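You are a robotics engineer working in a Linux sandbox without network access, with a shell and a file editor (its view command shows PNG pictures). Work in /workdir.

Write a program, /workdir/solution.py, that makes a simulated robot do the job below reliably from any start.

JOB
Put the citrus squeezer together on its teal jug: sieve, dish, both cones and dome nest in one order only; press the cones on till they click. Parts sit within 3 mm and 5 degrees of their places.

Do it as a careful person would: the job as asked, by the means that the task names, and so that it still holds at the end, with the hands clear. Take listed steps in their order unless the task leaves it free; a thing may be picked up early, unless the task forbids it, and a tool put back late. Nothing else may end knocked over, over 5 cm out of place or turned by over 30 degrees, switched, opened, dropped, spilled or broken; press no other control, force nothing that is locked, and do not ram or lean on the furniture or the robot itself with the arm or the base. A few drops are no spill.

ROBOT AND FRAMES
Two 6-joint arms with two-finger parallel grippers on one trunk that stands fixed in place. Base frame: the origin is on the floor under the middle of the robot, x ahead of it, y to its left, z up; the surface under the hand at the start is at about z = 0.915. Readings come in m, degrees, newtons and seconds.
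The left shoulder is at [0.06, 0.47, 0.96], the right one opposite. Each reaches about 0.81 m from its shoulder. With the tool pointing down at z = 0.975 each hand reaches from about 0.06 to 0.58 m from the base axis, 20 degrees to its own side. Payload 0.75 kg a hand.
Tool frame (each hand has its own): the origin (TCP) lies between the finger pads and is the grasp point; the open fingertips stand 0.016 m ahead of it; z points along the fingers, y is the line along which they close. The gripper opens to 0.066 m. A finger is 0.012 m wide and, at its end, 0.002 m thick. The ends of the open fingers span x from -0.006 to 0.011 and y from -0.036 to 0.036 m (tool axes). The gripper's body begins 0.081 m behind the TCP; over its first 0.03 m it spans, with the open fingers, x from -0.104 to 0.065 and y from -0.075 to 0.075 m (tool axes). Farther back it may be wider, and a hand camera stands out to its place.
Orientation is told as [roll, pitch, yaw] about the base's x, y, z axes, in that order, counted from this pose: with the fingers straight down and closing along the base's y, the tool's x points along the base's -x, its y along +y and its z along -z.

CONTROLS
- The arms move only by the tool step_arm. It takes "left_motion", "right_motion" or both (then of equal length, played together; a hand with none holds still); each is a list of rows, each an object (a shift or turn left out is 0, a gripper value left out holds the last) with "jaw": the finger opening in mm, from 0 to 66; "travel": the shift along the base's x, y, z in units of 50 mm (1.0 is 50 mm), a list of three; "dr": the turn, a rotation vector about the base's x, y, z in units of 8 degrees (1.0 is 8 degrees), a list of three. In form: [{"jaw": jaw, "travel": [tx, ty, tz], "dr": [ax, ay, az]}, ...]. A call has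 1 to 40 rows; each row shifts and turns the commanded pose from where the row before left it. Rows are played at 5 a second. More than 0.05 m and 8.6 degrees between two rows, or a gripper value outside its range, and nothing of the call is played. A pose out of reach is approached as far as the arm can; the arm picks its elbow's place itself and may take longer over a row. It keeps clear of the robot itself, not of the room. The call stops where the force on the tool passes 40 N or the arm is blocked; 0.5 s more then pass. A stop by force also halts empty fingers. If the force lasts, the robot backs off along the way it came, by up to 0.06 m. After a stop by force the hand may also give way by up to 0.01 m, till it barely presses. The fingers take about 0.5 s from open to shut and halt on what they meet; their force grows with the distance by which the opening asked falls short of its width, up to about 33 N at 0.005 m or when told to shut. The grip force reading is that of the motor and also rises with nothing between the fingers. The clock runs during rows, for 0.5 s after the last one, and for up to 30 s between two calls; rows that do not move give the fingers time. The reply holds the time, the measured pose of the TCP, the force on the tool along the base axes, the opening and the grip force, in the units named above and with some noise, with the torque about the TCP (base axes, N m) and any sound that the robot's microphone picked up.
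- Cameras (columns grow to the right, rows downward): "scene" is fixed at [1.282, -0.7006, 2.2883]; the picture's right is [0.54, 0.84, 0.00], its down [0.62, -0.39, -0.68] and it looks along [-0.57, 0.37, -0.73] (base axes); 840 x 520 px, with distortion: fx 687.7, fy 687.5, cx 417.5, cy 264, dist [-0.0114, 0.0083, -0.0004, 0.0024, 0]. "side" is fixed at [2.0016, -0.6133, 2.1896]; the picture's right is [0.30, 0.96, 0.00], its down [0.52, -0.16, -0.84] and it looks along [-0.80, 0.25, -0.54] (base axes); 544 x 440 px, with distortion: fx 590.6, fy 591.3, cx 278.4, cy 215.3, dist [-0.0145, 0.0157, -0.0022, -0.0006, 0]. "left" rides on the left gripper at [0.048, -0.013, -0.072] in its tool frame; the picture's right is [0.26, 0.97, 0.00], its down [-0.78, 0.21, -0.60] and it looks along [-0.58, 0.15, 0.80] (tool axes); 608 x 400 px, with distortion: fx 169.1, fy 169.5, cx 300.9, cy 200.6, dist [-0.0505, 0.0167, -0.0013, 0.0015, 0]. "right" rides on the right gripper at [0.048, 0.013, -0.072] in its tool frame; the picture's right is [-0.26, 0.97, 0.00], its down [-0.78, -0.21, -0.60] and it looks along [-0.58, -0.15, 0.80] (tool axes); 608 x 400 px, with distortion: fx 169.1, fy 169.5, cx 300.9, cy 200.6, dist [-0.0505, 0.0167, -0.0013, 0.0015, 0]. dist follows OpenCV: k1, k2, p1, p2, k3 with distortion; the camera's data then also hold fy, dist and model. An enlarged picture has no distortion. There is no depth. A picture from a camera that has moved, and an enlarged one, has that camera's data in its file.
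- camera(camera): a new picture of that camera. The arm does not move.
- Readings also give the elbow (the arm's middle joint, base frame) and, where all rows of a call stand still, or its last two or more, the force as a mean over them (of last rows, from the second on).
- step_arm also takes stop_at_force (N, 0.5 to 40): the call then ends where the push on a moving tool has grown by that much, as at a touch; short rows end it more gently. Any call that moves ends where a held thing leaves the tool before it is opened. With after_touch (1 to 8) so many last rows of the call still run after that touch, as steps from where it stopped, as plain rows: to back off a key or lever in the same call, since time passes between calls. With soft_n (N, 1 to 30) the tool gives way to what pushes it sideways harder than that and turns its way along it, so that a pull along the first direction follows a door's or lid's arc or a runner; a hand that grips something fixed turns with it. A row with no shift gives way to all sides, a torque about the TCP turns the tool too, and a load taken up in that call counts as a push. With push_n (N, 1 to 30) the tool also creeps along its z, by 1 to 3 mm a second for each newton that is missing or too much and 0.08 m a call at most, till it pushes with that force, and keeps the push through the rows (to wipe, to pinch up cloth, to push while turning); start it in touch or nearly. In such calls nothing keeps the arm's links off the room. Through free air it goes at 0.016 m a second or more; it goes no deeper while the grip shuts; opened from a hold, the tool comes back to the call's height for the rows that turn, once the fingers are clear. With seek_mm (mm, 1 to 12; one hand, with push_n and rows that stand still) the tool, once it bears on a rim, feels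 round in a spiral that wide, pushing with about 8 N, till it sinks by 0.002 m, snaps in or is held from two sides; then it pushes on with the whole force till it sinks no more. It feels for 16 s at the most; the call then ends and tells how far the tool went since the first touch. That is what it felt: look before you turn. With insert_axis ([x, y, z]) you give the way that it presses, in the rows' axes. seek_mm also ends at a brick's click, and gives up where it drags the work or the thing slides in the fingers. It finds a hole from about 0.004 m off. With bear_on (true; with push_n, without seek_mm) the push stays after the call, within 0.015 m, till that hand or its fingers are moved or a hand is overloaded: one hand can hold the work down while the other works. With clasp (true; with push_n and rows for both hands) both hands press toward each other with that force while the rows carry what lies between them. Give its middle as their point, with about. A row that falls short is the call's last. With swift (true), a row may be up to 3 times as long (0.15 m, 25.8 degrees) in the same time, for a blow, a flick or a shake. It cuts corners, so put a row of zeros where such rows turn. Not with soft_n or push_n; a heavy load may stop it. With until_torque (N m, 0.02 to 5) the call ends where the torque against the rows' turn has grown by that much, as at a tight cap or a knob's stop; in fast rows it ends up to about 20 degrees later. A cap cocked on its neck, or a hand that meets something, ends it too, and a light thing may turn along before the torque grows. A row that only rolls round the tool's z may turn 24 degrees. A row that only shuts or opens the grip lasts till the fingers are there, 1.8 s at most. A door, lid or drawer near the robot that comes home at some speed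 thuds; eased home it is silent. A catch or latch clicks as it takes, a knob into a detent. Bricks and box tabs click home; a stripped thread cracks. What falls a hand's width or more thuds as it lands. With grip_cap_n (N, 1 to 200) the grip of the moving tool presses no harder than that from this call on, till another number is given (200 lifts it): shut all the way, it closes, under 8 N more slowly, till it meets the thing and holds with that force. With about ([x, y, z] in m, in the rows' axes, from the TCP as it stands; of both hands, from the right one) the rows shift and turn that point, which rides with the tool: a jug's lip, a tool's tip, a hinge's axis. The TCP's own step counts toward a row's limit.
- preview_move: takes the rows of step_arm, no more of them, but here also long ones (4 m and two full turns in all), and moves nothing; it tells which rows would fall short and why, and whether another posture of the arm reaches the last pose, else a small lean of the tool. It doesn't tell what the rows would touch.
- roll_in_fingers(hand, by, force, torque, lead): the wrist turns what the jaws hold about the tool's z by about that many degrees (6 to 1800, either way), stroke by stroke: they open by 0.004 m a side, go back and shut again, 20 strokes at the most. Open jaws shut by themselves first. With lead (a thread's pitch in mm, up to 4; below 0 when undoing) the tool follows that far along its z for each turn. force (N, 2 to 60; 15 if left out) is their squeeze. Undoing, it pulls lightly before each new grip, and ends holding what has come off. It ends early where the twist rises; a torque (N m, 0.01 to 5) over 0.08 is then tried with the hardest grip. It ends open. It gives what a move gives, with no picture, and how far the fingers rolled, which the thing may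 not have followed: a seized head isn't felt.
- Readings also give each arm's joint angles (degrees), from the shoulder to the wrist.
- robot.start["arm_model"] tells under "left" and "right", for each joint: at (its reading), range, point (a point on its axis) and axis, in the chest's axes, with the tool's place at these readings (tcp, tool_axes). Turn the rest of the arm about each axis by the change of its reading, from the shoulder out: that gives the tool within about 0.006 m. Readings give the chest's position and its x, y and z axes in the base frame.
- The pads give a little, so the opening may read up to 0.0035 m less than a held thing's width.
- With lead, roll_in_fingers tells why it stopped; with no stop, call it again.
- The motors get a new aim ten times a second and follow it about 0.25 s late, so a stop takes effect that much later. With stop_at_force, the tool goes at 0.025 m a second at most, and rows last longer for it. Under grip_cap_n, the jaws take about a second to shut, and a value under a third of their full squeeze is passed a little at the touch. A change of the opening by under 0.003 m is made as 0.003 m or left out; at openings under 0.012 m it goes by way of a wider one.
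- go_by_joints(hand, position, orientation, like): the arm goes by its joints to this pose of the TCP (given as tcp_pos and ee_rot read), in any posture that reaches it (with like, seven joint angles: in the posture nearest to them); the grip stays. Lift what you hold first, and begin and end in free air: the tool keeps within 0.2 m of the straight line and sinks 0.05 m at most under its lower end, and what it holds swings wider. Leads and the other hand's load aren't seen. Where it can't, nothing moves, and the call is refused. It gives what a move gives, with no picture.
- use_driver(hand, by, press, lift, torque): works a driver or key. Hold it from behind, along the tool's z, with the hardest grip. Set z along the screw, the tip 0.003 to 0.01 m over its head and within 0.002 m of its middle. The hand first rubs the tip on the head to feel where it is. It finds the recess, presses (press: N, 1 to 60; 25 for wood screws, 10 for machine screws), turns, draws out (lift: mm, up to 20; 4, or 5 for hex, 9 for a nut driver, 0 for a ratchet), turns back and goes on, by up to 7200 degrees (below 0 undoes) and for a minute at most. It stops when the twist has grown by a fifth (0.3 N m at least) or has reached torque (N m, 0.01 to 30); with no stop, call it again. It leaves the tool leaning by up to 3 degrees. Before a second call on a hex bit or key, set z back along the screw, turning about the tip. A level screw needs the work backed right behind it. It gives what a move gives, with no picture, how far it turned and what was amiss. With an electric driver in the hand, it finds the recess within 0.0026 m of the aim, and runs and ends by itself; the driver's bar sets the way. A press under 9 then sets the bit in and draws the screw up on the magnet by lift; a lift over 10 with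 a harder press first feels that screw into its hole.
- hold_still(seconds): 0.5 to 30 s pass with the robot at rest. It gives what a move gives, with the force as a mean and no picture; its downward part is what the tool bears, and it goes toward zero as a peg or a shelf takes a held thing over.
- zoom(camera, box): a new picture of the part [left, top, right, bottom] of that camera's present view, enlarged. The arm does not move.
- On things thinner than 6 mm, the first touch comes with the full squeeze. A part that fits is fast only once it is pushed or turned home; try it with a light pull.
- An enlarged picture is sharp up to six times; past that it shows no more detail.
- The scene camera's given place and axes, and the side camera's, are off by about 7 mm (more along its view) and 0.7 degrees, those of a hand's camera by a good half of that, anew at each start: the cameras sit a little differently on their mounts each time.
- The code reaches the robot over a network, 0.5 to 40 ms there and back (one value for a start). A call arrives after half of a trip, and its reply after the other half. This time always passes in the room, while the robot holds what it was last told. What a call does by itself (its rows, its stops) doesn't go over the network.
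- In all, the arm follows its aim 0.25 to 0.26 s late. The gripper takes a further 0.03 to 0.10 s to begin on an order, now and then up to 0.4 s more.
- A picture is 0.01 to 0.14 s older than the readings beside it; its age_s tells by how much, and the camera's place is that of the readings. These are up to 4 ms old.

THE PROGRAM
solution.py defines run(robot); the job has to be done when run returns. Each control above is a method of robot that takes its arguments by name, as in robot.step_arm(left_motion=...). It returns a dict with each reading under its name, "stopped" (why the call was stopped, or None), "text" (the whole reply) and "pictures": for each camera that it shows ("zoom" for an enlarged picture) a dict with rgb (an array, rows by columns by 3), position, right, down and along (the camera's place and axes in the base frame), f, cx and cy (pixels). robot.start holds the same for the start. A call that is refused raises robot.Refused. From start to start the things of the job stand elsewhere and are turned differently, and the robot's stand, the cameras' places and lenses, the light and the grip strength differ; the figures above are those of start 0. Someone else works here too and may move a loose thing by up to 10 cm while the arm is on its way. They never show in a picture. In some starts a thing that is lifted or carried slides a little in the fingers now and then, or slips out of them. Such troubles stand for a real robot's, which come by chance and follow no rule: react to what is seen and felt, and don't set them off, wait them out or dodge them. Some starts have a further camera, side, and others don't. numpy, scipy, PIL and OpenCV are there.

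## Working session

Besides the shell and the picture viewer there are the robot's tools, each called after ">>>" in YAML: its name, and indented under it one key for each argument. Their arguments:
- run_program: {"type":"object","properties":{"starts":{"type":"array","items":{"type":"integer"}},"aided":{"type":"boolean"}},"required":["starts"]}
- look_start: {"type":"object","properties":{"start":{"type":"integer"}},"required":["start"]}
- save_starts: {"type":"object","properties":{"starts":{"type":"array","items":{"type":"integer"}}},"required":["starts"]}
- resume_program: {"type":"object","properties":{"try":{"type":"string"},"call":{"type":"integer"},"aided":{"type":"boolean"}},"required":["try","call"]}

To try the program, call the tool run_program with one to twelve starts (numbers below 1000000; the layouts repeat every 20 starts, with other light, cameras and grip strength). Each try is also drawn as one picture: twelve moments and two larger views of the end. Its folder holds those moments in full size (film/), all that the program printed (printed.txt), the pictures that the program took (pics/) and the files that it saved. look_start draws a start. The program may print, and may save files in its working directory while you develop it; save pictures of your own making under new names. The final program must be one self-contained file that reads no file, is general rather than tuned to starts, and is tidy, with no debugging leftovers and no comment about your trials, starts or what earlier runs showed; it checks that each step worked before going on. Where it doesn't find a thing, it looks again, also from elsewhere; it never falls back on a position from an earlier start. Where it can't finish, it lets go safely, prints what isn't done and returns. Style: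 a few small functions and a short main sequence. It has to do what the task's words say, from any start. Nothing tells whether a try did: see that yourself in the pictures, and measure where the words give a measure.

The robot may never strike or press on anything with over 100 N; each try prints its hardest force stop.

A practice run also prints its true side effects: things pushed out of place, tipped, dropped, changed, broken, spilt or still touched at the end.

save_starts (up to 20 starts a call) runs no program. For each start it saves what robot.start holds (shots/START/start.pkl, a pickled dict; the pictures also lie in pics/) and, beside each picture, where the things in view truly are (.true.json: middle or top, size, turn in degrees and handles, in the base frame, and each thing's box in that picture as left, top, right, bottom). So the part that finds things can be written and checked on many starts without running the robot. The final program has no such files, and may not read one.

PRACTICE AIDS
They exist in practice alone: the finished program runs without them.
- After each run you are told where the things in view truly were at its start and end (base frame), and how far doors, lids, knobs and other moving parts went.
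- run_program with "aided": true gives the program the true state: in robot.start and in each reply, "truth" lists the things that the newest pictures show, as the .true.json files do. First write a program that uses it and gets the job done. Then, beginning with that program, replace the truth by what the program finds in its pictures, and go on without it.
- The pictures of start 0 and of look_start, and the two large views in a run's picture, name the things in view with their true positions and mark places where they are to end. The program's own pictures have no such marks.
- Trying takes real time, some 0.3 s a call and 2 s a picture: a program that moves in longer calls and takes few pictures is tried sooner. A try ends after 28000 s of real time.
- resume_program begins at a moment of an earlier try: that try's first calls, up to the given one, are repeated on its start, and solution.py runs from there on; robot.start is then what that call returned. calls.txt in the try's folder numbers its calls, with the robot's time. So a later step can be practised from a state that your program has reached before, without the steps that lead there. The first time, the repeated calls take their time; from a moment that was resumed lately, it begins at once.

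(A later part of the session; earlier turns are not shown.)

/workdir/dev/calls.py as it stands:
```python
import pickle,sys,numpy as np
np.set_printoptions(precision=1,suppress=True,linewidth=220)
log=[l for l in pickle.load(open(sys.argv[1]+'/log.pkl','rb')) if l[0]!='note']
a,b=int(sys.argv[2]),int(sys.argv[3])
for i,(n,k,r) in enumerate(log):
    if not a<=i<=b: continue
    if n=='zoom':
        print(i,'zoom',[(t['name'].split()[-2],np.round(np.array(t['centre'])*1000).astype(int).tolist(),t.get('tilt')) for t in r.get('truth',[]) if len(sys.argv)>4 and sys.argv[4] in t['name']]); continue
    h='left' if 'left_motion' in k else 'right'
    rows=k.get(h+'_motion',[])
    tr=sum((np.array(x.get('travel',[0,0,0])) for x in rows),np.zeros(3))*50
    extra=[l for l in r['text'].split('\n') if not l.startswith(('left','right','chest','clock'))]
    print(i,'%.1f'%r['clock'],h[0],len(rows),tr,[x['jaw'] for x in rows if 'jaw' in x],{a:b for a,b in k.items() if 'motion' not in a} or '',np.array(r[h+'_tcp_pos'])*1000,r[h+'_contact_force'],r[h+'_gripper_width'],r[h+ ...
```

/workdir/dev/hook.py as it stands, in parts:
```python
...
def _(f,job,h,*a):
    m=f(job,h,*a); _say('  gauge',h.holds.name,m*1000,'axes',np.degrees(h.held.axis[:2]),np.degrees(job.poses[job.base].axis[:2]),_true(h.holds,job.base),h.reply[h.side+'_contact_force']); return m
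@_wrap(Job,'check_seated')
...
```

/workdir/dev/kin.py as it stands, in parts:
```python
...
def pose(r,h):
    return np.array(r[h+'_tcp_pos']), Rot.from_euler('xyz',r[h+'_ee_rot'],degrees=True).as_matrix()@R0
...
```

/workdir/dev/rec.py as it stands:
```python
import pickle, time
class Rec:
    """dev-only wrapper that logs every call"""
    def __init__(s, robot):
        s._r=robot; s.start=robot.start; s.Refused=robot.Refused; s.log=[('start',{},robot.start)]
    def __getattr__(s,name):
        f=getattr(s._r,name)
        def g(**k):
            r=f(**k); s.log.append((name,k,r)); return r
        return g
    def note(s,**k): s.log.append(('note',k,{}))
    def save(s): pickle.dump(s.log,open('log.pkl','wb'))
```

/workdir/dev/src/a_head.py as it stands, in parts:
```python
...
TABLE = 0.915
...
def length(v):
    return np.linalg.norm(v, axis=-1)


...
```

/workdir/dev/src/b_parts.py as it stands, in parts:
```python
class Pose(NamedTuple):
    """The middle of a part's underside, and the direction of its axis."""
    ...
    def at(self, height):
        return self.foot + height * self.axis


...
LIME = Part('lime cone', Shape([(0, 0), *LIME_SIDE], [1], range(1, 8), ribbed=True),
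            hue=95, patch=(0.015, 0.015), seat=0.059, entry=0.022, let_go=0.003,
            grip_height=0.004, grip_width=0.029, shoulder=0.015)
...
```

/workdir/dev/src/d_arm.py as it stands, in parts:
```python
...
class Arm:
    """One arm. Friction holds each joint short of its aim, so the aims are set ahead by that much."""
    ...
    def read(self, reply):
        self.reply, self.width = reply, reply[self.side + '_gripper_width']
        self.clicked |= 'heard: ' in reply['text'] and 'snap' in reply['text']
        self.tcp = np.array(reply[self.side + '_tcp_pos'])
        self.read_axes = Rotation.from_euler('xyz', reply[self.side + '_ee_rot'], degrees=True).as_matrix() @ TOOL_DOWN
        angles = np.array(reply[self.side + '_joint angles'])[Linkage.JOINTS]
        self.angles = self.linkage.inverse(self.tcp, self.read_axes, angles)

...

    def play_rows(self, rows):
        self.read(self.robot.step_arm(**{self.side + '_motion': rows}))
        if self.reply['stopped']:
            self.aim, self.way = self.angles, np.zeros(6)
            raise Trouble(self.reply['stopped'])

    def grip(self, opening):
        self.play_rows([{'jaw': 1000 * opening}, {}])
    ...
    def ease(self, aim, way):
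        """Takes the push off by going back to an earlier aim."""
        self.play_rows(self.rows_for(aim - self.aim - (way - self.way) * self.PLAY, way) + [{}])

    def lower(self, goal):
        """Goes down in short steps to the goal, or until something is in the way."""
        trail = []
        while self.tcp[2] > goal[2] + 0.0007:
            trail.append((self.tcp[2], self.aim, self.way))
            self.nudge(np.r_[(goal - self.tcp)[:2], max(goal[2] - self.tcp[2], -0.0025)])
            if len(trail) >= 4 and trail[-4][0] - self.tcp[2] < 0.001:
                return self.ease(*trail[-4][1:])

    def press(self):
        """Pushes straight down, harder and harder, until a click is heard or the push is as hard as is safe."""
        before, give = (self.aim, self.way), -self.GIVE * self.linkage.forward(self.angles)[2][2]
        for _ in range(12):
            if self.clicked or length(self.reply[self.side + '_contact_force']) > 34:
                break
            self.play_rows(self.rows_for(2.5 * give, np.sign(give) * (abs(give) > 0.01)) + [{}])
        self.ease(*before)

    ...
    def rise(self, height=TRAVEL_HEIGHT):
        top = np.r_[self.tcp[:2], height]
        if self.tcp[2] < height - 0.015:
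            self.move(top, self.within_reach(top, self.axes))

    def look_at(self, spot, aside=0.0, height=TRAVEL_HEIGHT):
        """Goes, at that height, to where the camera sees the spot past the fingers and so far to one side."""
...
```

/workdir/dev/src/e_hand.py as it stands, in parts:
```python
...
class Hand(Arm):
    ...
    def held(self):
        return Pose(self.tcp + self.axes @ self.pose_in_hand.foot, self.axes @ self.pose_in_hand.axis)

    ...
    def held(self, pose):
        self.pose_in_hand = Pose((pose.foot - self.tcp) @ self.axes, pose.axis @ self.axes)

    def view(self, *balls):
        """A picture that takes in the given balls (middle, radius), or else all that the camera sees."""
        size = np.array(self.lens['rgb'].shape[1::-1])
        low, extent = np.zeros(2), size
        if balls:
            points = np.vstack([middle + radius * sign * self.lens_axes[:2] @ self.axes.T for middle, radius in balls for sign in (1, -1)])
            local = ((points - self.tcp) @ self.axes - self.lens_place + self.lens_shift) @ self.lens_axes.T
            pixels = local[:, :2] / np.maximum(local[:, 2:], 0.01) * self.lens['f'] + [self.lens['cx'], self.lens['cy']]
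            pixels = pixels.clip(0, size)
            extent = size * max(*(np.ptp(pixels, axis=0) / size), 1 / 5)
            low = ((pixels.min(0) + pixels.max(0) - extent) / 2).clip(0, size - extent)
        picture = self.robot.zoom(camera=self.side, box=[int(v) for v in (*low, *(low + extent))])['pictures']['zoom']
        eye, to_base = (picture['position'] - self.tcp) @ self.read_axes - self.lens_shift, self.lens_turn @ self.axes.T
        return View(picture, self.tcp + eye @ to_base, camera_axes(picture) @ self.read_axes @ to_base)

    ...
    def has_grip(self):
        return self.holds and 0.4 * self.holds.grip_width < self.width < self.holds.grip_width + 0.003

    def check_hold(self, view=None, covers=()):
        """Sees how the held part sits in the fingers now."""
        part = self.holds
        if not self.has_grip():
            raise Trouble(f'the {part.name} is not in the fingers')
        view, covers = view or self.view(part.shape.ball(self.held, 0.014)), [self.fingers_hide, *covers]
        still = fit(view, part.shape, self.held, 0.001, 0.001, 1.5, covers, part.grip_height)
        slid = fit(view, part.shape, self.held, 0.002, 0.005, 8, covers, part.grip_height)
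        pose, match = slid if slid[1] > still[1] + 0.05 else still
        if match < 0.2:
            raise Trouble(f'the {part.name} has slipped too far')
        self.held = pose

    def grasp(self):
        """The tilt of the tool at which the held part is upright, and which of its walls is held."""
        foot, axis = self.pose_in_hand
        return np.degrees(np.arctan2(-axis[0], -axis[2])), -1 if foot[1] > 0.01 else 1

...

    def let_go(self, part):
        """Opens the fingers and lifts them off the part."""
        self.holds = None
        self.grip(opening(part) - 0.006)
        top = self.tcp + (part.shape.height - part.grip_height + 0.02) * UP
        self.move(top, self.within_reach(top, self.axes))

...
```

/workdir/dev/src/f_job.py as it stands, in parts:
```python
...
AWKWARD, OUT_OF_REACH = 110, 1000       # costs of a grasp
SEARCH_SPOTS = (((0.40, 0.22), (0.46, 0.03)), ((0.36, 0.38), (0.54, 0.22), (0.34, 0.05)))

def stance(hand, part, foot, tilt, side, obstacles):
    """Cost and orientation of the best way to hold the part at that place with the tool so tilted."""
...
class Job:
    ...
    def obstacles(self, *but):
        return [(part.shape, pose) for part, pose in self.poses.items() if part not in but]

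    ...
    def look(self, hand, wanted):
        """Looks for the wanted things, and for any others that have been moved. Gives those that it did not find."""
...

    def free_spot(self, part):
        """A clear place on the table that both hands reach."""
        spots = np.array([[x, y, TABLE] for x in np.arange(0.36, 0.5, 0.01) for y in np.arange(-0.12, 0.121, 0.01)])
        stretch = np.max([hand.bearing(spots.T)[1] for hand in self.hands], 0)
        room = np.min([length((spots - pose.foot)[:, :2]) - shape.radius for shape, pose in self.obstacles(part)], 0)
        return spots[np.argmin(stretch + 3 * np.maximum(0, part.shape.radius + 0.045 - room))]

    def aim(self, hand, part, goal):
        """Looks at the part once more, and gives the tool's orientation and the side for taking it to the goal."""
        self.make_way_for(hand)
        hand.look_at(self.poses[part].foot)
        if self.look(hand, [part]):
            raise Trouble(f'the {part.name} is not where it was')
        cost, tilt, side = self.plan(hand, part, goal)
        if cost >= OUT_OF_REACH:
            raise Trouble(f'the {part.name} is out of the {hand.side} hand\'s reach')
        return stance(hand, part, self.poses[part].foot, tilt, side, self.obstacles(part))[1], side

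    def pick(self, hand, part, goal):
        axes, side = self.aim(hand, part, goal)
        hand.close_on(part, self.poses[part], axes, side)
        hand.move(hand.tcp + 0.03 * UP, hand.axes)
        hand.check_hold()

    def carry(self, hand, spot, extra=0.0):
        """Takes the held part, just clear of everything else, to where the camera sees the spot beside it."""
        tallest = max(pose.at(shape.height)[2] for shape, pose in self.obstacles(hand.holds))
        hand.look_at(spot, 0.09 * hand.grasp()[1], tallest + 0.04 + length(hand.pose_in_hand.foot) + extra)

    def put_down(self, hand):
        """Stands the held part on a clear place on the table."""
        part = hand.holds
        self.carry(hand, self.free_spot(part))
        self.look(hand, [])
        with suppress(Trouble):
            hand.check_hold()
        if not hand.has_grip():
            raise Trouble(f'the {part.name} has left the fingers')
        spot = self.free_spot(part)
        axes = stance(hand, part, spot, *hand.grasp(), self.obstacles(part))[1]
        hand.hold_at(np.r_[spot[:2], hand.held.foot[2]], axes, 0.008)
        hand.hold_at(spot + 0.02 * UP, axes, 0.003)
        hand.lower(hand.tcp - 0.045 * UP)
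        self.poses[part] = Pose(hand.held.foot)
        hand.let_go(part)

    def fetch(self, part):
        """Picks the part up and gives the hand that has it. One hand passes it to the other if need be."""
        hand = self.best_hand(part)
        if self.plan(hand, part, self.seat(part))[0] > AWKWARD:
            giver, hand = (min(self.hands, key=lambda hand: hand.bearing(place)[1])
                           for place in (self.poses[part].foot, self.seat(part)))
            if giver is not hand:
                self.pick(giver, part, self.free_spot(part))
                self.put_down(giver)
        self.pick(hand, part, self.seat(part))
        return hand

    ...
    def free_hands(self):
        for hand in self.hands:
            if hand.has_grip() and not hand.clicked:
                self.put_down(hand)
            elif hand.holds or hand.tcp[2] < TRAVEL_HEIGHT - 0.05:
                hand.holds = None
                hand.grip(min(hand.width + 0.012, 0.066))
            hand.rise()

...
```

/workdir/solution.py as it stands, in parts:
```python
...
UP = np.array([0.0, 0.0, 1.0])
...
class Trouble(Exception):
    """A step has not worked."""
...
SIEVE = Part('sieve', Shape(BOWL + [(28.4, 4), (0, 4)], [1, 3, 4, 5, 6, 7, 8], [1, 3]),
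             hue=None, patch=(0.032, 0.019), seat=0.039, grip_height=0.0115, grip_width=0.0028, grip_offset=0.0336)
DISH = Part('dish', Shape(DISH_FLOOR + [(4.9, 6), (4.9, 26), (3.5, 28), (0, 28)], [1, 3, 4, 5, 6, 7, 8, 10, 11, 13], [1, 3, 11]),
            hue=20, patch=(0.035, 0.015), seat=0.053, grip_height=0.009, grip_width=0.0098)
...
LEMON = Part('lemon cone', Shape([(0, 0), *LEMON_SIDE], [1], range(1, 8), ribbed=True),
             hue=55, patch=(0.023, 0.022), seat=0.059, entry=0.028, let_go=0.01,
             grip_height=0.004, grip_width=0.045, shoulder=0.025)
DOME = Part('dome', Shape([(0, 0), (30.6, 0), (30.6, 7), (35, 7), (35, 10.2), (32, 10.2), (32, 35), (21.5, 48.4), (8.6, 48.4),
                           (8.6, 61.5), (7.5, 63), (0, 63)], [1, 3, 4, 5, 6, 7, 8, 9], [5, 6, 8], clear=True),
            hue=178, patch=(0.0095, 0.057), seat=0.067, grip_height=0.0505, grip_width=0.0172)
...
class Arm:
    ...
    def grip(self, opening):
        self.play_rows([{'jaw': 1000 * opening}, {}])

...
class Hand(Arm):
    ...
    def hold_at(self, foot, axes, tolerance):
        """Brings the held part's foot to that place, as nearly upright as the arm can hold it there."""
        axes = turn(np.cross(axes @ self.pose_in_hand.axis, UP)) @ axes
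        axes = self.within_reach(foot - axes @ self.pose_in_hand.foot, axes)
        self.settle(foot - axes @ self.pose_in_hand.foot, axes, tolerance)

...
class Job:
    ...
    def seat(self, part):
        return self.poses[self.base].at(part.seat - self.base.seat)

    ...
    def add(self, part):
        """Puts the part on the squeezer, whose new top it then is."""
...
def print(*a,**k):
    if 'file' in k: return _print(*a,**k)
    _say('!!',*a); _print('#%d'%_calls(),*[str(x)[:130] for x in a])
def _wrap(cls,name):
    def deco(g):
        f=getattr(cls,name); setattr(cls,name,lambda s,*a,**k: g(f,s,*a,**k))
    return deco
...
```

```bash
cd /workdir; cat dev/build.sh; cat > dev/faultA.py <<'E'
_done=set()
def _once(k):
    if k in _done: return False
    _done.add(k); print('FAULT',k); return True
@_wrap(Job,'check_seated')
def _(f,job,h,part):
    f(job,h,part)
    if part in (SIEVE,DOME) and _once('alarm '+part.name): raise Trouble('false alarm')
@_wrap(Job,'engage')
def _(f,job,h,axes):
    part=h.holds
    if part in (DISH,LEMON) and _once('drop '+part.name):
        h.hold_at(job.seat(part)+(part.entry+0.005)*UP,axes,0.002)
        h.grip(part.grip_width+0.006); h.grip(0)
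    f(job,h,axes)
@_wrap(Hand,'press')
def _(f,h):
    if _once('press'): raise Trouble('false stop')
    f(h)
E
sh dev/build.sh; cat dev/faultA.py >> solution.py
```

```text
cd /workdir; if [ "$1" = final ]; then cat dev/src/[a-z]_*.py > solution.py; else cat dev/rec.py dev/src/[a-z]_*.py dev/hook.py > solution.py; fi; python -c "import solution"
```

>>> run_program:
  starts: [17,42,54,56]
  aided: true

```text
start 17: the program ran to its end; ended at 389 s after 447 calls; force stops 0; side effects: none; picture: runs/022_start17/film.png
truly, at the start (base frame, m): teal squeezer jug middle [0.432, 0.09, 0.938], turned -110.0 degrees; white pulp sieve middle [0.483, -0.077, 0.925], turned -105.0 degrees; orange pip dish middle [0.329, 0.036, 0.929], turned -180.0 degrees; clear dome middle [0.393, -0.268, 0.946], turned 116.0 degrees; green lime cone middle [0.441, -0.153, 0.932], turned -97.0 degrees; yellow lemon cone middle [0.354, 0.218, 0.94], turned -116.0 degrees; lemon middle [0.671, -0.119, 0.98], turned -48.0 degrees; juicer reamer middle [0.667, 0.073, 0.978], turned -100.0 degrees; shot glass middle [0.665, 0.3, 0.953], turned -70.0 degrees; juicer bowl middle [0.666, 0.073, 0.938], turned -100.0 degrees; lemon middle [0.678, -0.177, 0.955], turned -73.0 degrees; shot glass middle [0.66, 0.371, 0.953], turned -70.0 degrees; lemon bowl middle [0.682, -0.176, 0.957], turned -77.0 degrees
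truly, at the end (base frame, m): teal squeezer jug middle [0.432, 0.092, 0.938], turned -109.0 degrees; white pulp sieve middle [0.431, 0.092, 0.964], turned -48.0 degrees; orange pip dish middle [0.431, 0.091, 0.982], turned -171.0 degrees; clear dome middle [0.43, 0.091, 1.013], turned 140.0 degrees; green lime cone middle [0.431, 0.091, 0.991], turned -30.0 degrees; yellow lemon cone middle [0.431, 0.091, 0.999], turned -122.0 degrees; lemon flesh middle [0.633, -0.548, 0.958], slid to 0.0 (shut 0.0, open 0.02); lemon half middle [0.633, -0.548, 0.94], turned -90.0 degrees; measuring cup middle [0.661, 0.578, 0.958], turned 68.0 degrees; shot glass middle [0.66, 0.371, 0.953], turned -70.0 degrees; lemon plate middle [0.65, -0.595, 0.925], turned -90.0 degrees
truly, parts that move: lemon flesh slides from 0 (shut) to 20 (open) mm: 0 at the start, 0 to 0 on the way, 0 at the end
#68 FAULT alarm sieve
#68 With the sieve: false alarm.
#162 FAULT drop dish
#174 slide dish [ -0.2   0.1 -12.9] 0 deg
#242 FAULT press
#242 With the lime cone: false stop.
#321 FAULT drop lemon cone
#325 With the lemon cone: stopped in row 1 (left hand): the held thing left the tool; the commanded pose is now the measured one.
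#328 DROPPED lemon cone [428.5  92.7 123.5] [0.431, 0.091, 0.999] 0
#384 FAULT alarm dome
#384 With the dome: false alarm.

start 42: the program ran to its end; ended at 588 s after 615 calls; force stops 0; side effects: none; picture: runs/022_start42/film.png
truly, at the start (base frame, m): teal squeezer jug middle [0.453, -0.054, 0.938], turned -167.0 degrees; white pulp sieve middle [0.489, -0.246, 0.925], turned -71.0 degrees; orange pip dish middle [0.506, 0.124, 0.929], turned 106.0 degrees; clear dome middle [0.385, -0.193, 0.946], turned 97.0 degrees; green lime cone middle [0.343, -0.09, 0.932], turned 151.0 degrees; yellow lemon cone middle [0.379, 0.111, 0.94], turned -67.0 degrees; lemon middle [0.671, -0.17, 0.98], turned -48.0 degrees
truly, at the end (base frame, m): teal squeezer jug middle [0.453, -0.055, 0.938], turned -168.0 degrees; white pulp sieve middle [0.454, -0.055, 0.964], turned -55.0 degrees; orange pip dish middle [0.454, -0.055, 0.982], turned 104.0 degrees; clear dome middle [0.455, -0.055, 1.013], turned 107.0 degrees; green lime cone middle [0.454, -0.055, 0.991], turned -140.0 degrees; yellow lemon cone middle [0.454, -0.055, 0.999], turned -53.0 degrees; lemon flesh middle [0.633, -0.598, 0.958], slid to 0.0 (shut 0.0, open 0.02); lemon half middle [0.633, -0.598, 0.94], turned -90.0 degrees; measuring cup middle [0.661, 0.528, 0.958], turned 68.0 degrees
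truly, parts that move: lemon flesh slides from 0 (shut) to 20 (open) mm: 0 at the start, 0 to 0 on the way, 0 at the end
#40 With the sieve: lost sight of the sieve.
#86 slide sieve [-2.8 -1.9  0.5] 1 deg
#116 FAULT alarm sieve
#116 With the sieve: false alarm.
#211 FAULT drop dish
#221 slide dish [ -0.    0.1 -10.5] 1 deg
#289 FAULT press
#289 With the lime cone: false stop.
#368 FAULT drop lemon cone
#373 With the lemon cone: the lemon cone has slipped too far.
#532 FAULT alarm dome
#532 With the dome: false alarm.

start 54: the program ran to its end; ended at 373 s after 430 calls; force stops 1, the hardest at 42 N; side effects: none; picture: runs/022_start54/film.png
truly, at the start (base frame, m): teal squeezer jug middle [0.377, 0.247, 0.938], turned 18.0 degrees; white pulp sieve middle [0.473, -0.002, 0.925], turned -133.0 degrees; orange pip dish middle [0.512, 0.256, 0.929], turned -137.0 degrees; clear dome middle [0.338, 0.125, 0.946], turned -138.0 degrees; green lime cone middle [0.386, -0.058, 0.932], turned 176.0 degrees; yellow lemon cone middle [0.396, -0.125, 0.94], turned 164.0 degrees; lemon flesh middle [0.633, -0.448, 0.958], slid to 0.0 (shut 0.0, open 0.02); lemon half middle [0.633, -0.448, 0.94], turned -90.0 degrees; lemon plate middle [0.65, -0.495, 0.925], turned -90.0 degrees
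truly, at the end (base frame, m): teal squeezer jug middle [0.381, 0.246, 0.938], turned 20.0 degrees; white pulp sieve middle [0.381, 0.246, 0.964], turned -110.0 degrees; orange pip dish middle [0.381, 0.246, 0.982], turned -116.0 degrees; clear dome middle [0.38, 0.247, 1.013], turned -140.0 degrees; green lime cone middle [0.381, 0.246, 0.991], turned -160.0 degrees; yellow lemon cone middle [0.381, 0.246, 0.999], turned -172.0 degrees; lemon flesh middle [0.633, -0.448, 0.958], slid to 0.0 (shut 0.0, open 0.02); lemon half middle [0.633, -0.448, 0.94], turned -90.0 degrees; shot glass middle [0.66, 0.471, 0.953], turned -70.0 degrees; shot glass middle [0.665, 0.4, 0.953], turned -70.0 degrees; lemon plate middle [0.65, -0.495, 0.925], turned -90.0 degrees
truly, parts that move: lemon flesh slides from 0 (shut) to 20 (open) mm: 0 at the start, 0 to 0 on the way, 0 at the end
#47 slide sieve [-1.8  1.9  1.8] 1 deg
#69 FAULT alarm sieve
#69 With the sieve: false alarm.
#142 FAULT drop dish
#153 slide dish [  0.3  -0.  -10.8] 1 deg
#221 FAULT press
#221 With the lime cone: false stop.
#289 FAULT drop lemon cone
#300 With the lemon cone: stopped in row 1 (left hand): the force on the tool passed its limit at 42 N (the readings are from after the
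#303 DROPPED lemon cone [370.4 253.  114.3] [0.381, 0.245, 0.999] 0
#311 With the dome: lost sight of the dome.
#371 FAULT alarm dome
#371 With the dome: false alarm.

start 56: the program ran to its end; ended at 535 s after 577 calls; force stops 0; side effects: none; picture: runs/022_start56/film.png
truly, at the start (base frame, m): teal squeezer jug middle [0.486, -0.028, 0.938], turned -178.0 degrees; white pulp sieve middle [0.489, -0.149, 0.925], turned 121.0 degrees; orange pip dish middle [0.407, 0.22, 0.929], turned -81.0 degrees; clear dome middle [0.332, -0.084, 0.946], turned 133.0 degrees; green lime cone middle [0.363, -0.183, 0.932], turned 99.0 degrees; yellow lemon cone middle [0.378, 0.096, 0.94], turned -161.0 degrees; lemon middle [0.671, -0.12, 0.98], turned -48.0 degrees; juicer reamer middle [0.667, 0.073, 0.978], turned -100.0 degrees
truly, at the end (base frame, m): teal squeezer jug middle [0.485, -0.029, 0.938], turned -179.0 degrees; white pulp sieve middle [0.484, -0.03, 0.964], turned 130.0 degrees; orange pip dish middle [0.483, -0.03, 0.982], turned -95.0 degrees; clear dome middle [0.483, -0.03, 1.013], turned 125.0 degrees; green lime cone middle [0.483, -0.03, 0.991], turned 86.0 degrees; yellow lemon cone middle [0.483, -0.03, 0.999], turned 146.0 degrees; lemon flesh middle [0.633, -0.548, 0.958], slid to 0.0 (shut 0.0, open 0.02); lemon half middle [0.633, -0.548, 0.94], turned -90.0 degrees; measuring cup middle [0.661, 0.578, 0.958], turned 68.0 degrees; shot glass middle [0.66, 0.371, 0.953], turned -70.0 degrees; lemon plate middle [0.65, -0.595, 0.925], turned -90.0 degrees
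truly, parts that move: lemon flesh slides from 0 (shut) to 20 (open) mm: 0 at the start, 0 to 0 on the way, 0 at the end
#79 FAULT alarm sieve
#79 With the sieve: false alarm.
#178 FAULT drop dish
#191 slide dish [ 0.2  0.1 -9.1] 0 deg
#258 FAULT press
#258 With the lime cone: false stop.
#343 FAULT drop lemon cone
#351 With the lemon cone: the lemon cone has slipped too far.
#355 slide lemon cone [-2.  -5.8 -2.1] 6 deg
#502 FAULT alarm dome
#502 With the dome: false alarm.
```

```bash
cd /workdir; python dev/calls.py runs/022_start54 287 304 "lemon cone" | cut -c1-210; sed -n '/FAULT drop lemon/,/pick dome/p' runs/022_start54/fits.txt | cut -c1-150;  python dev/calls.py runs/022_start42 366 400 "lemon cone" | cut -c1-150;  sed -n '/FAULT drop lemon/,/pick dome/p' runs/022_start42/fits.txt | grep -v '^\[' | cut -c1-150
```

```text
287 256.0 l 4 [ 37.5 -24.8 -68.4] []  [ 370.1  255.9 1043.5] [-0.7, -0.4, 4.5] 0.0435 31.6 
288 256.7 l 1 [-0.3 -3.5 13.7] []  [ 370.3  254.  1044.5] [-1.1, 1.1, -4.9] 0.0435 32.0 
289 zoom [('lemon', [376, 249, 1051], 0)]
290 257.8 l 1 [ -0.2  -0.1 -29.6] []  [ 371.5  253.1 1028.6] [0.5, 0.4, 4.4] 0.0435 32.0 
291 258.5 l 1 [-1.7  1.6  4.1] []  [ 370.3  252.9 1026.2] [4.1, -3.4, 3.7] 0.0435 32.1 
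292 260.1 l 2 [0. 0. 0.] [51.0]  [ 370.1  252.6 1026. ] [0.6, -0.9, 0.7] 0.0513 0.0 
293 261.2 l 2 [0. 0. 0.] [0]  [ 370.6  252.8 1032.5] [-2.6, 0.9, 5.3] 0.0 25.0 
294 262.1 l 1 [  0.3   0.1 -15.4] []  [ 372.3  252.4 1032. ] [-3.9, 1.6, 22.8] 0.0 24.8 
295 262.9 l 1 [-2.7  2.7 -8.9] []  [ 369.9  253.1 1030. ] [-10.4, 5.2, 26.2] 0.0 25.0 ['heard: snap']
296 263.6 l 1 [0.2 0.7 1.9] []  [ 371.2  252.3 1030.2] [-2.2, -1.0, 30.3] 0.0 25.6 
297 264.4 l 1 [ 0.4 -0.4 -9.2] []  [ 369.5  253.4 1029.3] [-14.2, 8.4, 25.5] 0.0 25.2 
298 265.1 l 1 [-1.2  2.7 -1.8] []  [ 371.4  252.4 1029.4] [-3.2, -2.0, 37.5] 0.0 25.2 
299 265.8 l 1 [ 0.3  0.  -8.4] []  [ 369.3  253.6 1028.5] [-19.8, 10.0, 33.2] 0.0 25.2 
300 266.8 l 1 [-1.4  1.9 -1.1] []  [ 370.4  253.  1029.3] [-1.0, 1.7, 0.4] 0.0 25.5 ['stops so far: 1, the hardest at 42 N', 'stopped in row 1 (left hand): the force on the tool passed its limit at 42 N (the re
301 267.7 l 2 [0. 0. 0.] [12.0]  [ 369.9  253.1 1029.1] [-2.2, 1.2, 0.1] 0.0119 0.0 ['stops so far: 1, the hardest at 42 N']
302 269.4 l 6 [  2.6  -2.2 101.1] []  [ 371.9  251.1 1130.8] [-5.4, 4.7, -5.9] 0.0119 0.0 ['stops so far: 1, the hardest at 42 N']
303 zoom [('lemon', [381, 245, 999], 0)]
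304 271.7 l 8 [ -49.6 -101.6    3.7] []  [ 325.2  152.1 1135. ] [-6.2, 8.1, -7.3] 0.0119 0.0 ['stops so far: 1, the hardest at 42 N']
#289 !! FAULT drop lemon cone
#300 !! With the lemon cone: stopped in row 1 (left hand): the force on the tool passed its limit at 42 N (the readings are from after the stop); the 
#303 !! DROPPED lemon cone [370.4 253.  114.3] [0.381, 0.245, 0.999] 0
#303 pick dome left (np.float64(39.63947958896867), 20, 1)
366 364.9 r 4 [ 27.7  25.4 -76.6] []  [ 452.4  -67.5 1044. ] [0.3, 1.0, 5.4] 0.0439 31.2 
367 365.6 r 1 [ 1.5 -1.4  7.5] []  [ 455.1  -66.7 1041.4] [5.9, 7.3, 4.0] 0.0439 31.0 
368 zoom [('lemon', [455, -56, 1053], 1)]
369 366.9 r 2 [ -0.9   1.3 -31.3] []  [ 454.9  -69.  1019.8] [2.1, 0.5, 4.9] 0.0439 30.4 
370 368.0 r 2 [0. 0. 0.] [51.0]  [ 454.2  -67.9 1018.5] [0.9, 2.0, 5.1] 0.0509 0.1 
371 369.1 r 2 [0. 0. 0.] [0]  [ 454.3  -67.9 1018.5] [-6.3, -7.3, -0.1] 0.0346 33.0 
372 369.9 r 1 [-0.1 -0.8  9.5] []  [ 454.7  -67.3 1018.2] [7.0, 6.7, 5.9] 0.0346 33.3 
373 zoom [('lemon', [454, -56, 1000], 1)]
374 371.1 r 3 [ 1.4  1.  37.3] []  [ 454.1  -67.9 1060. ] [-11.5, -11.3, -6.9] 0.0342 32.6 
375 372.7 r 5 [-31.1   1.8   1. ] []  [ 425.2  -67.5 1061.9] [-13.7, -13.8, -9.3] 0.0342 33.1 
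376 zoom [('lemon', [421, -59, 1040], 11)]
377 zoom [('lemon', [421, -59, 1040], 11)]
378 zoom [('lemon', [421, -59, 1040], 11)]
379 374.9 r 5 [-71.4  60.6  16.8] []  [ 355.7   -0.9 1060.9] [9.7, 17.9, 4.9] 0.0342 33.1 
380 376.6 r 6 [   3.    -0.  -125.1] []  [353.7  -4.6 959.6] [0.9, 1.7, 6.2] 0.034 33.2 
381 377.4 r 1 [1.2 0.9 5.9] []  [355.5  -2.4 959.4] [3.3, 9.5, 7.0] 0.0338 33.3 
382 378.1 r 1 [-0.   0.  -2.1] []  [356.   -2.1 959.3] [3.2, 8.3, 9.9] 0.0338 33.0 
383 378.8 r 1 [-1.2  0.2 -2.1] []  [356.   -2.2 959.2] [4.2, 9.5, 9.3] 0.0338 32.8 
384 379.5 r 1 [-0.4 -0.2 -2.1] []  [356.   -1.9 959. ] [4.4, 9.1, 10.7] 0.0338 33.1 
385 380.3 r 1 [-0.5 -0.4 -2.1] []  [356.1  -1.9 959. ] [4.1, 8.4, 11.5] 0.0338 32.6 
386 381.2 r 2 [2.1 0.4 8.5] []  [355.   -4.1 959.4] [-3.4, -4.3, -0.1] 0.0338 32.8 
387 382.3 r 2 [0. 0. 0.] [53.0]  [354.6  -5.5 958.8] [-5.2, -6.2, -2.5] 0.0527 0.0 
388 383.7 r 4 [-1.4 -0.4 79.4] []  [ 355.9   -3.9 1016.5] [0.9, 0.5, -6.3] 0.0527 0.2 
389 385.4 r 6 [-0.1 -0.7 98.4] []  [ 356.5   -5.1 1138.9] [-9.1, -15.7, -11.4] 0.0527 0.0 
390 390.8 r 24 [ -53.7 -469.7   20.3] []  [ 301.2 -473.2 1164.8] [-4.5, 0.3, -5.3] 0.0527 0.0 
391 393.9 l 13 [  80.2 -238.5  -37.3] []  [ 373.   238.4 1126.9] [-7.1, 6.8, -5.9] 0.0232 0.0 
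392 zoom [('lemon', [352, 11, 940], 0)]
393 zoom [('lemon', [352, 11, 940], 0)]
394 zoom [('lemon', [352, 11, 940], 0)]
395 zoom [('lemon', [352, 11, 940], 0)]
396 395.7 l 1 [-3.8  5.8 21.7] []  [ 374.4  237.5 1135.3] [0.6, -1.7, -4.3] 0.0232 0.1 
397 zoom [('lemon', [352, 11, 940], 0)]
398 zoom [('lemon', [352, 11, 940], 0)]
399 zoom [('lemon', [352, 11, 940], 0)]
400 zoom [('lemon', [352, 11, 940], 0)]
#368 !! FAULT drop lemon cone
#373 !! With the lemon cone: the lemon cone has slipped too far.
#403 pick lemon cone right (np.float64(39.21195836026348), 20, 1)
#426  picked 0.0443 [ 5.3  0.2 21.5] [19.  1.]
#434   gauge lemon cone [-11.9 -10.8 113.4] axes [-2.9 -2.6] [-0.1  0.5] true [-13. -12. 114.] [4, 0] [1.2, 1.0, -7.0]
#437   gauge lemon cone [ 0.9  2.1 52.5] axes [-0.5 -1.1] [0.  0.7] true [ 0.  1. 53.] [3, 0] [-1.6, -1.1, 1.1]
#443   gauge lemon cone [ 0.9  1.1 31.1] axes [-1.5 -2.1] [-0.1  0.6] true [-1. -1. 32.] [6, 0] [8.6, 9.0, 5.2]
#448   gauge lemon cone [ 0.3  0.8 30.6] axes [-1.4 -1.3] [0.  0.6] true [-1.  0. 31.] [4, 0] [5.9, 6.0, 5.6]
#450   gauge lemon cone [ 0.8 -0.3 30.5] axes [-1.9 -1.7] [-0.   0.5] true [ 0. -1. 31.] [4, 0] [1.8, 1.7, 0.1]
#459   gauge lemon cone [-0.2  0.2 29.7] axes [-2.  -1.8] [0.  0.6] true [-1. -1. 30.] [4, 0] [4.7, 4.8, 3.7]
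#463   gauge lemon cone [ 0.2  0.1 24.6] axes [-1.9 -1.6] [0.1 0.6] true [-1. -1. 25.] [4, 0] [5.5, 7.3, 5.5]
#473   gauge lemon cone [ 0.1 -0.6  9.5] axes [-1.5 -1.2] [-0.3  0.5] true [-1. -1. 10.] [3, 0] [5.4, 5.4, 4.8]
#484   press True w 0.0401 F [4, 9, 19, 16, 9, 10, 12, -8] |F|max 23 moved [ 0.4 -0.1 -0.6]
#486 pick dome right (np.float64(41.56214578108242), 20, 1)
```

```bash
cd /workdir; python - <<'E'
def sub(f,a,b):
    s=open(f).read(); assert s.count(a)==1,(f,a,s.count(a)); open(f,'w').write(s.replace(a,b))
A,B,C,D,H,J=['dev/src/'+n for n in('a_head.py','b_parts.py','c_vision.py','d_arm.py','e_hand.py','f_job.py')]
sub(D,"""        self.reply, self.width = reply, reply[self.side + '_gripper_width']
""","""        self.width, self.force = reply[self.side + '_gripper_width'], np.array(reply[self.side + '_contact_force'])
""")
sub(D,"""        self.read(self.robot.step_arm(**{self.side + '_motion': rows}))
        if self.reply['stopped']:
            self.aim, self.way = self.angles, np.zeros(6)
            raise Trouble(self.reply['stopped'])
""","""        reply = self.robot.step_arm(**{self.side + '_motion': rows})
        self.read(reply)
        if reply['stopped']:
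            self.aim, self.way = self.angles, np.zeros(6)
            raise Trouble(reply['stopped'])
""")
sub(D,"length(self.reply[self.side + '_contact_force']) > 34","length(self.force) > 34")
sub(D,"""            if len(trail) >= 4 and trail[-4][0] - self.tcp[2] < 0.001:
                return self.ease(*trail[-4][1:])
""","""            height, aim, way = trail[-4:][0]
            if self.force[2] > 20 or len(trail) >= 4 and height - self.tcp[2] < 0.001:
                return self.ease(aim, way)
""")
sub(H,"""    def view(self, *balls):
""","""    def play_rows(self, rows):
        super().play_rows(rows)
        if self.holds and not self.has_grip():
            raise Trouble(f'the {self.holds.name} is not in the fingers')

    def view(self, *balls):
""")
sub(H,"""        if not self.has_grip():
            raise Trouble(f'the {part.name} is not in the fingers')
        view, covers""","""        view, covers""")
sub(J,"""        if not hand.has_grip():
            raise Trouble(f'the {part.name} has left the fingers')
""","")
s=open('dev/hook.py').read().replace("h.reply[h.side+'_contact_force']","h.force"); open('dev/hook.py','w').write(s)
E
cat > dev/faultB.py <<'E'
_done=set()
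def _once(k):
    if k in _done: return False
    _done.add(k); print('FAULT',k); return True
def _drop(h):
    Arm.play_rows(h,[{'jaw':1000*h.width+4},{},{}]); h.grip(0)
@_wrap(Job,'pick')
def _(f,job,h,part,goal):
    f(job,h,part,goal)
    if _once('drop '+part.name): _drop(h)
E
sh dev/build.sh; cat dev/faultB.py >> solution.py
```

```text
(no output)
```

>>> run_program:
  starts: [41,47,52,54]
  aided: true

```text
start 41: the program ran to its end; ended at 552 s after 539 calls; force stops 0; side effects: sq lemon on the floor; picture: runs/023_start41/film.png
truly, at the start (base frame, m): teal squeezer jug middle [0.491, -0.036, 0.938], turned -13.0 degrees; white pulp sieve middle [0.41, -0.317, 0.925], turned 63.0 degrees; orange pip dish middle [0.354, 0.038, 0.929], turned -120.0 degrees; clear dome middle [0.503, -0.151, 0.946], turned -1.0 degrees; green lime cone middle [0.412, -0.149, 0.932], turned 36.0 degrees; yellow lemon cone middle [0.41, 0.212, 0.94], turned 120.0 degrees; juicer reamer middle [0.667, 0.023, 0.978], turned -100.0 degrees; lemon middle [0.671, -0.169, 0.98], turned -48.0 degrees; juicer bowl middle [0.666, 0.023, 0.938], turned -100.0 degrees
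truly, at the end (base frame, m): teal squeezer jug middle [0.491, -0.036, 0.938], turned -13.0 degrees; white pulp sieve middle [0.492, -0.036, 0.964], turned 78.0 degrees; orange pip dish middle [0.491, -0.036, 0.982], turned -136.0 degrees; clear dome middle [0.503, -0.151, 0.946], turned -1.0 degrees; green lime cone middle [0.491, -0.036, 0.991], turned 34.0 degrees; yellow lemon cone middle [0.246, 0.089, 0.02], turned -38.0 degrees; lemon flesh middle [0.633, -0.598, 0.958], slid to 0.0 (shut 0.0, open 0.02); lemon half middle [0.633, -0.598, 0.94], turned -90.0 degrees; measuring cup middle [0.661, 0.528, 0.958], turned 68.0 degrees; shot glass middle [0.66, 0.321, 0.953], turned -70.0 degrees
truly, parts that move: lemon flesh slides from 0 (shut) to 20 (open) mm: 0 at the start, 0 to 0 on the way, 0 at the end
#47 FAULT drop sieve
#49 With the sieve: the sieve is not in the fingers.
#52 DROPPED sieve [ 392.6 -287.2   62.6] [0.409, -0.317, 0.925] 0
#151 FAULT drop dish
#153 With the dish: the dish is not in the fingers.
#156 DROPPED dish [351.4  37.8  57.8] [0.355, 0.037, 0.929] 0
#253 FAULT drop lime cone
#255 With the lime cone: the lime cone is not in the fingers.
#258 DROPPED lime cone [ 407.8 -148.9   53.1] [0.414, -0.147, 0.932] 0
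#367 FAULT drop lemon cone
#376 With the lemon cone: the lemon cone has slipped too far.
#382 With the lemon cone: stopped in row 3 (left hand): the held thing left the tool; the commanded pose is now the measured one.
#385 DROPPED lemon cone [309.7 -14.  155.5] [0.246, 0.089, 0.02] 107
#424 With the lemon cone: the lemon cone was not found.
#462 With the lemon cone: the lemon cone was not found.
#499 With the lemon cone: the lemon cone was not found.
#538 With the lemon cone: the lemon cone was not found.
#538 Stopped: the lemon cone could not be put on. Not on the jug: lemon cone, dome

start 47: the program ran to its end; ended at 508 s after 554 calls; force stops 0; side effects: none; picture: runs/023_start47/film.png
truly, at the start (base frame, m): teal squeezer jug middle [0.358, 0.189, 0.938], turned 153.0 degrees; white pulp sieve middle [0.369, -0.078, 0.925], turned -18.0 degrees; orange pip dish middle [0.571, 0.224, 0.929], turned -65.0 degrees; clear dome middle [0.4, 0.054, 0.946], turned -28.0 degrees; green lime cone middle [0.487, 0.109, 0.932], turned 164.0 degrees; yellow lemon cone middle [0.482, -0.058, 0.94], turned 113.0 degrees; lemon flesh middle [0.683, -0.498, 0.958], slid to 0.0 (shut 0.0, open 0.02); lemon half middle [0.683, -0.498, 0.94], turned -90.0 degrees
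truly, at the end (base frame, m): teal squeezer jug middle [0.36, 0.187, 0.938], turned 154.0 degrees; white pulp sieve middle [0.36, 0.187, 0.964], turned -17.0 degrees; orange pip dish middle [0.361, 0.186, 0.982], turned -86.0 degrees; clear dome middle [0.361, 0.187, 1.013], turned -69.0 degrees; green lime cone middle [0.361, 0.186, 0.991], turned -151.0 degrees; yellow lemon cone middle [0.361, 0.186, 0.999], turned -59.0 degrees; lemon flesh middle [0.683, -0.498, 0.958], slid to 0.0 (shut 0.0, open 0.02); lemon half middle [0.683, -0.498, 0.94], turned -90.0 degrees
truly, parts that move: lemon flesh slides from 0 (shut) to 20 (open) mm: 0 at the start, 0 to 0 on the way, 0 at the end
#42 FAULT drop sieve
#44 With the sieve: the sieve is not in the fingers.
#47 DROPPED sieve [340.5 -97.1  55.3] [0.365, -0.078, 0.925] 0
#125 FAULT drop dish
#127 With the dish: the dish is not in the fingers.
#130 DROPPED dish [569.3 225.1  54.2] [0.572, 0.223, 0.929] 0
#220 FAULT drop lime cone
#222 With the lime cone: the lime cone is not in the fingers.
#225 DROPPED lime cone [488.8 112.2  54.9] [0.488, 0.107, 0.932] 0
#240 With the lime cone: lost sight of the lime cone.
#331 FAULT drop lemon cone
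#333 With the lemon cone: the lemon cone is not in the fingers.
#336 DROPPED lemon cone [481.8 -54.   50.3] [0.45, -0.1, 0.94] 0
#496 FAULT drop dome
#498 With the dome: the dome is not in the fingers.
#501 DROPPED dome [396.2  54.9  99. ] [0.397, 0.057, 0.946] 0

start 52: the program ran to its end; ended at 544 s after 526 calls; force stops 11, the hardest at 46 N; side effects: sq lemon is still touched; picture: runs/023_start52/film.png
truly, at the start (base frame, m): teal squeezer jug middle [0.332, 0.098, 0.938], turned 108.0 degrees; white pulp sieve middle [0.494, -0.152, 0.925], turned 83.0 degrees; orange pip dish middle [0.441, -0.003, 0.929], turned 52.0 degrees; clear dome middle [0.494, 0.211, 0.946], turned -100.0 degrees; green lime cone middle [0.415, -0.148, 0.932], turned -147.0 degrees; yellow lemon cone middle [0.424, 0.313, 0.94], turned 77.0 degrees; juicer reamer middle [0.667, 0.173, 0.978], turned -100.0 degrees; juicer bowl middle [0.666, 0.173, 0.938], turned -100.0 degrees; lemon middle [0.671, -0.02, 0.98], turned -48.0 degrees; lemon middle [0.678, -0.077, 0.955], turned -73.0 degrees
truly, at the end (base frame, m): teal squeezer jug middle [0.332, 0.098, 0.938], turned 108.0 degrees; white pulp sieve middle [0.332, 0.097, 0.964], turned 118.0 degrees; orange pip dish middle [0.332, 0.096, 0.982], turned 65.0 degrees; clear dome middle [0.494, 0.211, 0.946], turned -100.0 degrees; green lime cone middle [0.332, 0.096, 0.991], turned -133.0 degrees; yellow lemon cone middle [0.368, 0.002, 0.94], turned 94.0 degrees; lemon middle [0.671, -0.02, 0.98], turned -48.0 degrees; lemon middle [0.678, -0.077, 0.955], turned -73.0 degrees; lemon bowl middle [0.682, -0.076, 0.957], turned -77.0 degrees; juicer bowl middle [0.666, 0.173, 0.938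], turned -100.0 degrees; juicer reamer middle [0.667, 0.173, 0.978], turned -100.0 degrees; lemon middle [0.695, -0.13, 0.978], turned -80.0 degrees; lemon flesh middle [0.633, -0.448, 0.958], slid to 0.0 (shut 0.0, open 0.02); lemon half middle [0.633, -0.448, 0.94], turned -90.0 degrees; lemon plate middle [0.65, -0.495, 0.925], turned -90.0 degrees
truly, parts that move: lemon flesh slides from 0 (shut) to 20 (open) mm: 0 at the start, 0 to 0 on the way, 0 at the end
#46 FAULT drop sieve
#48 With the sieve: the sieve is not in the fingers.
#51 DROPPED sieve [ 470.2 -128.5   56.7] [0.492, -0.153, 0.925] 0
#141 FAULT drop dish
#143 With the dish: the dish is not in the fingers.
#146 DROPPED dish [438.6  -7.3  53.6] [0.44, -0.005, 0.929] 0
#239 FAULT drop lime cone
#241 With the lime cone: the lime cone is not in the fingers.
#244 DROPPED lime cone [ 413.8 -152.7   51. ] [0.418, -0.146, 0.932] 0
#270 With the lime cone: lost sight of the lime cone.
#394 FAULT drop lemon cone
#401 With the lemon cone: the lemon cone has slipped too far.
#413 With the lemon cone: stopped in row 1 (left hand): the force on the tool passed its limit at 45 N (the readings are from after the
#426 With the lemon cone: stopped in row 1 (left hand): the force on the tool passed its limit at 44 N (the readings are from after the
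#439 With the lemon cone: stopped in row 1 (left hand): the force on the tool passed its limit at 42 N (the readings are from after the
#450 With the lemon cone: stopped in row 1 (left hand): the force on the tool passed its limit at 46 N (the readings are from after the
#460 With the lemon cone: stopped in row 1 (left hand): the force on the tool passed its limit at 41 N (the readings are from after the
#460 Stopped: the lemon cone could not be put on. Not on the jug: lemon cone, dome

start 54: the program ran to its end; ended at 494 s after 514 calls; force stops 0; side effects: none; picture: runs/023_start54/film.png
truly, at the start (base frame, m): teal squeezer jug middle [0.377, 0.247, 0.938], turned 18.0 degrees; white pulp sieve middle [0.473, -0.002, 0.925], turned -133.0 degrees; orange pip dish middle [0.512, 0.256, 0.929], turned -137.0 degrees; clear dome middle [0.338, 0.125, 0.946], turned -138.0 degrees; green lime cone middle [0.386, -0.058, 0.932], turned 176.0 degrees; yellow lemon cone middle [0.396, -0.125, 0.94], turned 164.0 degrees; lemon flesh middle [0.633, -0.448, 0.958], slid to 0.0 (shut 0.0, open 0.02); lemon half middle [0.633, -0.448, 0.94], turned -90.0 degrees; lemon plate middle [0.65, -0.495, 0.925], turned -90.0 degrees
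truly, at the end (base frame, m): teal squeezer jug middle [0.377, 0.247, 0.938], turned 18.0 degrees; white pulp sieve middle [0.377, 0.247, 0.964], turned -84.0 degrees; orange pip dish middle [0.376, 0.247, 0.982], turned -103.0 degrees; clear dome middle [0.376, 0.247, 1.013], turned -136.0 degrees; green lime cone middle [0.376, 0.247, 0.991], turned -168.0 degrees; yellow lemon cone middle [0.376, 0.247, 0.999], turned -170.0 degrees; lemon flesh middle [0.633, -0.448, 0.958], slid to 0.0 (shut 0.0, open 0.02); lemon half middle [0.633, -0.448, 0.94], turned -90.0 degrees; shot glass middle [0.66, 0.471, 0.953], turned -70.0 degrees; lemon plate middle [0.65, -0.495, 0.925], turned -90.0 degrees; shot glass middle [0.665, 0.4, 0.953], turned -70.0 degrees
truly, parts that move: lemon flesh slides from 0 (shut) to 20 (open) mm: 0 at the start, 0 to 0 on the way, 0 at the end
#38 FAULT drop sieve
#40 With the sieve: the sieve is not in the fingers.
#43 DROPPED sieve [445.7 -19.5  51.3] [0.471, 0.0, 0.925] 0
#62 With the sieve: lost sight of the sieve.
#180 FAULT drop dish
#182 With the dish: the dish is not in the fingers.
#185 DROPPED dish [509.9 258.7  51.7] [0.512, 0.255, 0.929] 0
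#256 FAULT drop lime cone
#258 With the lime cone: the lime cone is not in the fingers.
#261 DROPPED lime cone [385.6 -54.   46.4] [0.374, -0.049, 0.932] 0
#347 FAULT drop lemon cone
#354 With the lemon cone: the lemon cone has slipped too far.
#458 FAULT drop dome
#460 With the dome: the dome is not in the fingers.
#463 DROPPED dome [338.  127.7  94.9] [0.338, 0.126, 0.946] 0
```

```bash
cd /workdir; python - <<'E'
def sub(f,a,b):
    s=open(f).read(); assert s.count(a)==1,(f,a,s.count(a)); open(f,'w').write(s.replace(a,b))
A,B,C,D,H,J=['dev/src/'+n for n in('a_head.py','b_parts.py','c_vision.py','d_arm.py','e_hand.py','f_job.py')]
sub(H,"        if match < 0.2:\n","        if match < 0.2 or self.width < part.grip_width - 0.004:\n")
sub(H,'''    def let_go(self, part):
''','''    def stand_down(self, height):
        """Lowers the held part until it stands on what is below it, at about that height, and lets it go."""
        part, margin = self.holds, 0.02
        try:
            self.check_hold()
        except Trouble:
            margin += part.shape.height
        with suppress(Trouble):
            if self.held.foot[2] > height + margin:
                self.hold_at(np.r_[self.held.foot[:2], height + margin], self.axes, 0.003)
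            self.lower(self.tcp - (self.held.foot[2] - height + 0.025) * UP)
        self.let_go(part)

    def let_go(self, part):
''')
s=open(J).read()
a=s.index("    def free_spot("); b=s.index("    def aim(")
s=s[:a]+'''    def free_spot(self, part, near):
        """A clear place on the table for the part, near that point."""
        spots = np.array([[x, y, TABLE] for x in np.arange(0.36, 0.53, 0.01) for y in np.arange(-0.4, 0.4, 0.01)])
        room = np.min([length((spots - pose.foot)[:, :2]) - shape.radius for shape, pose in self.obstacles(part)], 0)
        return spots[np.argmin(length((spots - near)[:, :2]) + 4 * np.maximum(0, part.shape.radius + 0.045 - room))]

'''+s[b:]
a=s.index("    def carry("); b=s.index("    def fetch(")
s=s[:a]+'''    def carrying_height(self, hand):
        tallest = max(pose.at(shape.height)[2] for shape, pose in self.obstacles(hand.holds))
        return tallest + 0.04 + length(hand.pose_in_hand.foot)

    def carry(self, hand, spot, extra=0.0):
        """Takes the held part, just clear of everything else, to where the camera sees the spot beside it."""
        hand.look_at(spot, 0.09 * hand.grasp()[1], self.carrying_height(hand) + extra)

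    def put_down(self, hand, near):
        """Stands the held part back where it was if that is near the given point, or else on a clear place."""
        part = hand.holds
        if length(self.poses[part].foot - near) > 0.045:
            self.poses[part] = Pose(self.free_spot(part, near))
            axes = stance(hand, part, self.poses[part].foot, *hand.grasp(), self.obstacles(part))[1]
            hand.rise(self.carrying_height(hand))
            hand.hold_at(np.r_[self.poses[part].foot[:2], hand.held.foot[2]], axes, 0.008)
        hand.stand_down(self.poses[part].foot[2])

'''+s[b:]
open(J,'w').write(s)
sub(J,"""                self.pick(giver, part, self.free_spot(part))
                self.put_down(giver)
""","""                self.pick(giver, part, self.free_spot(part, BETWEEN_HANDS))
                self.carry(giver, self.free_spot(part, BETWEEN_HANDS))
                self.look(giver, [])
                self.put_down(giver, BETWEEN_HANDS)
""")
sub(J,"                self.put_down(hand)\n","                self.put_down(hand, hand.held.foot)\n")
sub(J,"SEARCH_SPOTS =","BETWEEN_HANDS = np.array([0.35, 0.0, TABLE])\nSEARCH_SPOTS =")
E
cat > dev/faultB.py <<'E'
_done=set()
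def _once(k):
    if k in _done: return False
    _done.add(k); print('FAULT',k); return True
def _drop(h):
    Arm.play_rows(h,[{'jaw':1000*h.width+4},{},{}]); h.grip(0)
@_wrap(Hand,'check_hold')
def _(f,h,*a):
    if h.holds in (LIME,LEMON) and _once('drop '+h.holds.name): _drop(h)
    f(h,*a)
@_wrap(Job,'gauge')
def _(f,job,h,*a):
    if h.holds in (SIEVE,DISH,DOME) and _once('alarm '+h.holds.name): raise Trouble('false alarm')
    return f(job,h,*a)
E
sh dev/build.sh; cat dev/faultB.py >> solution.py
```

```text
(no output)
```

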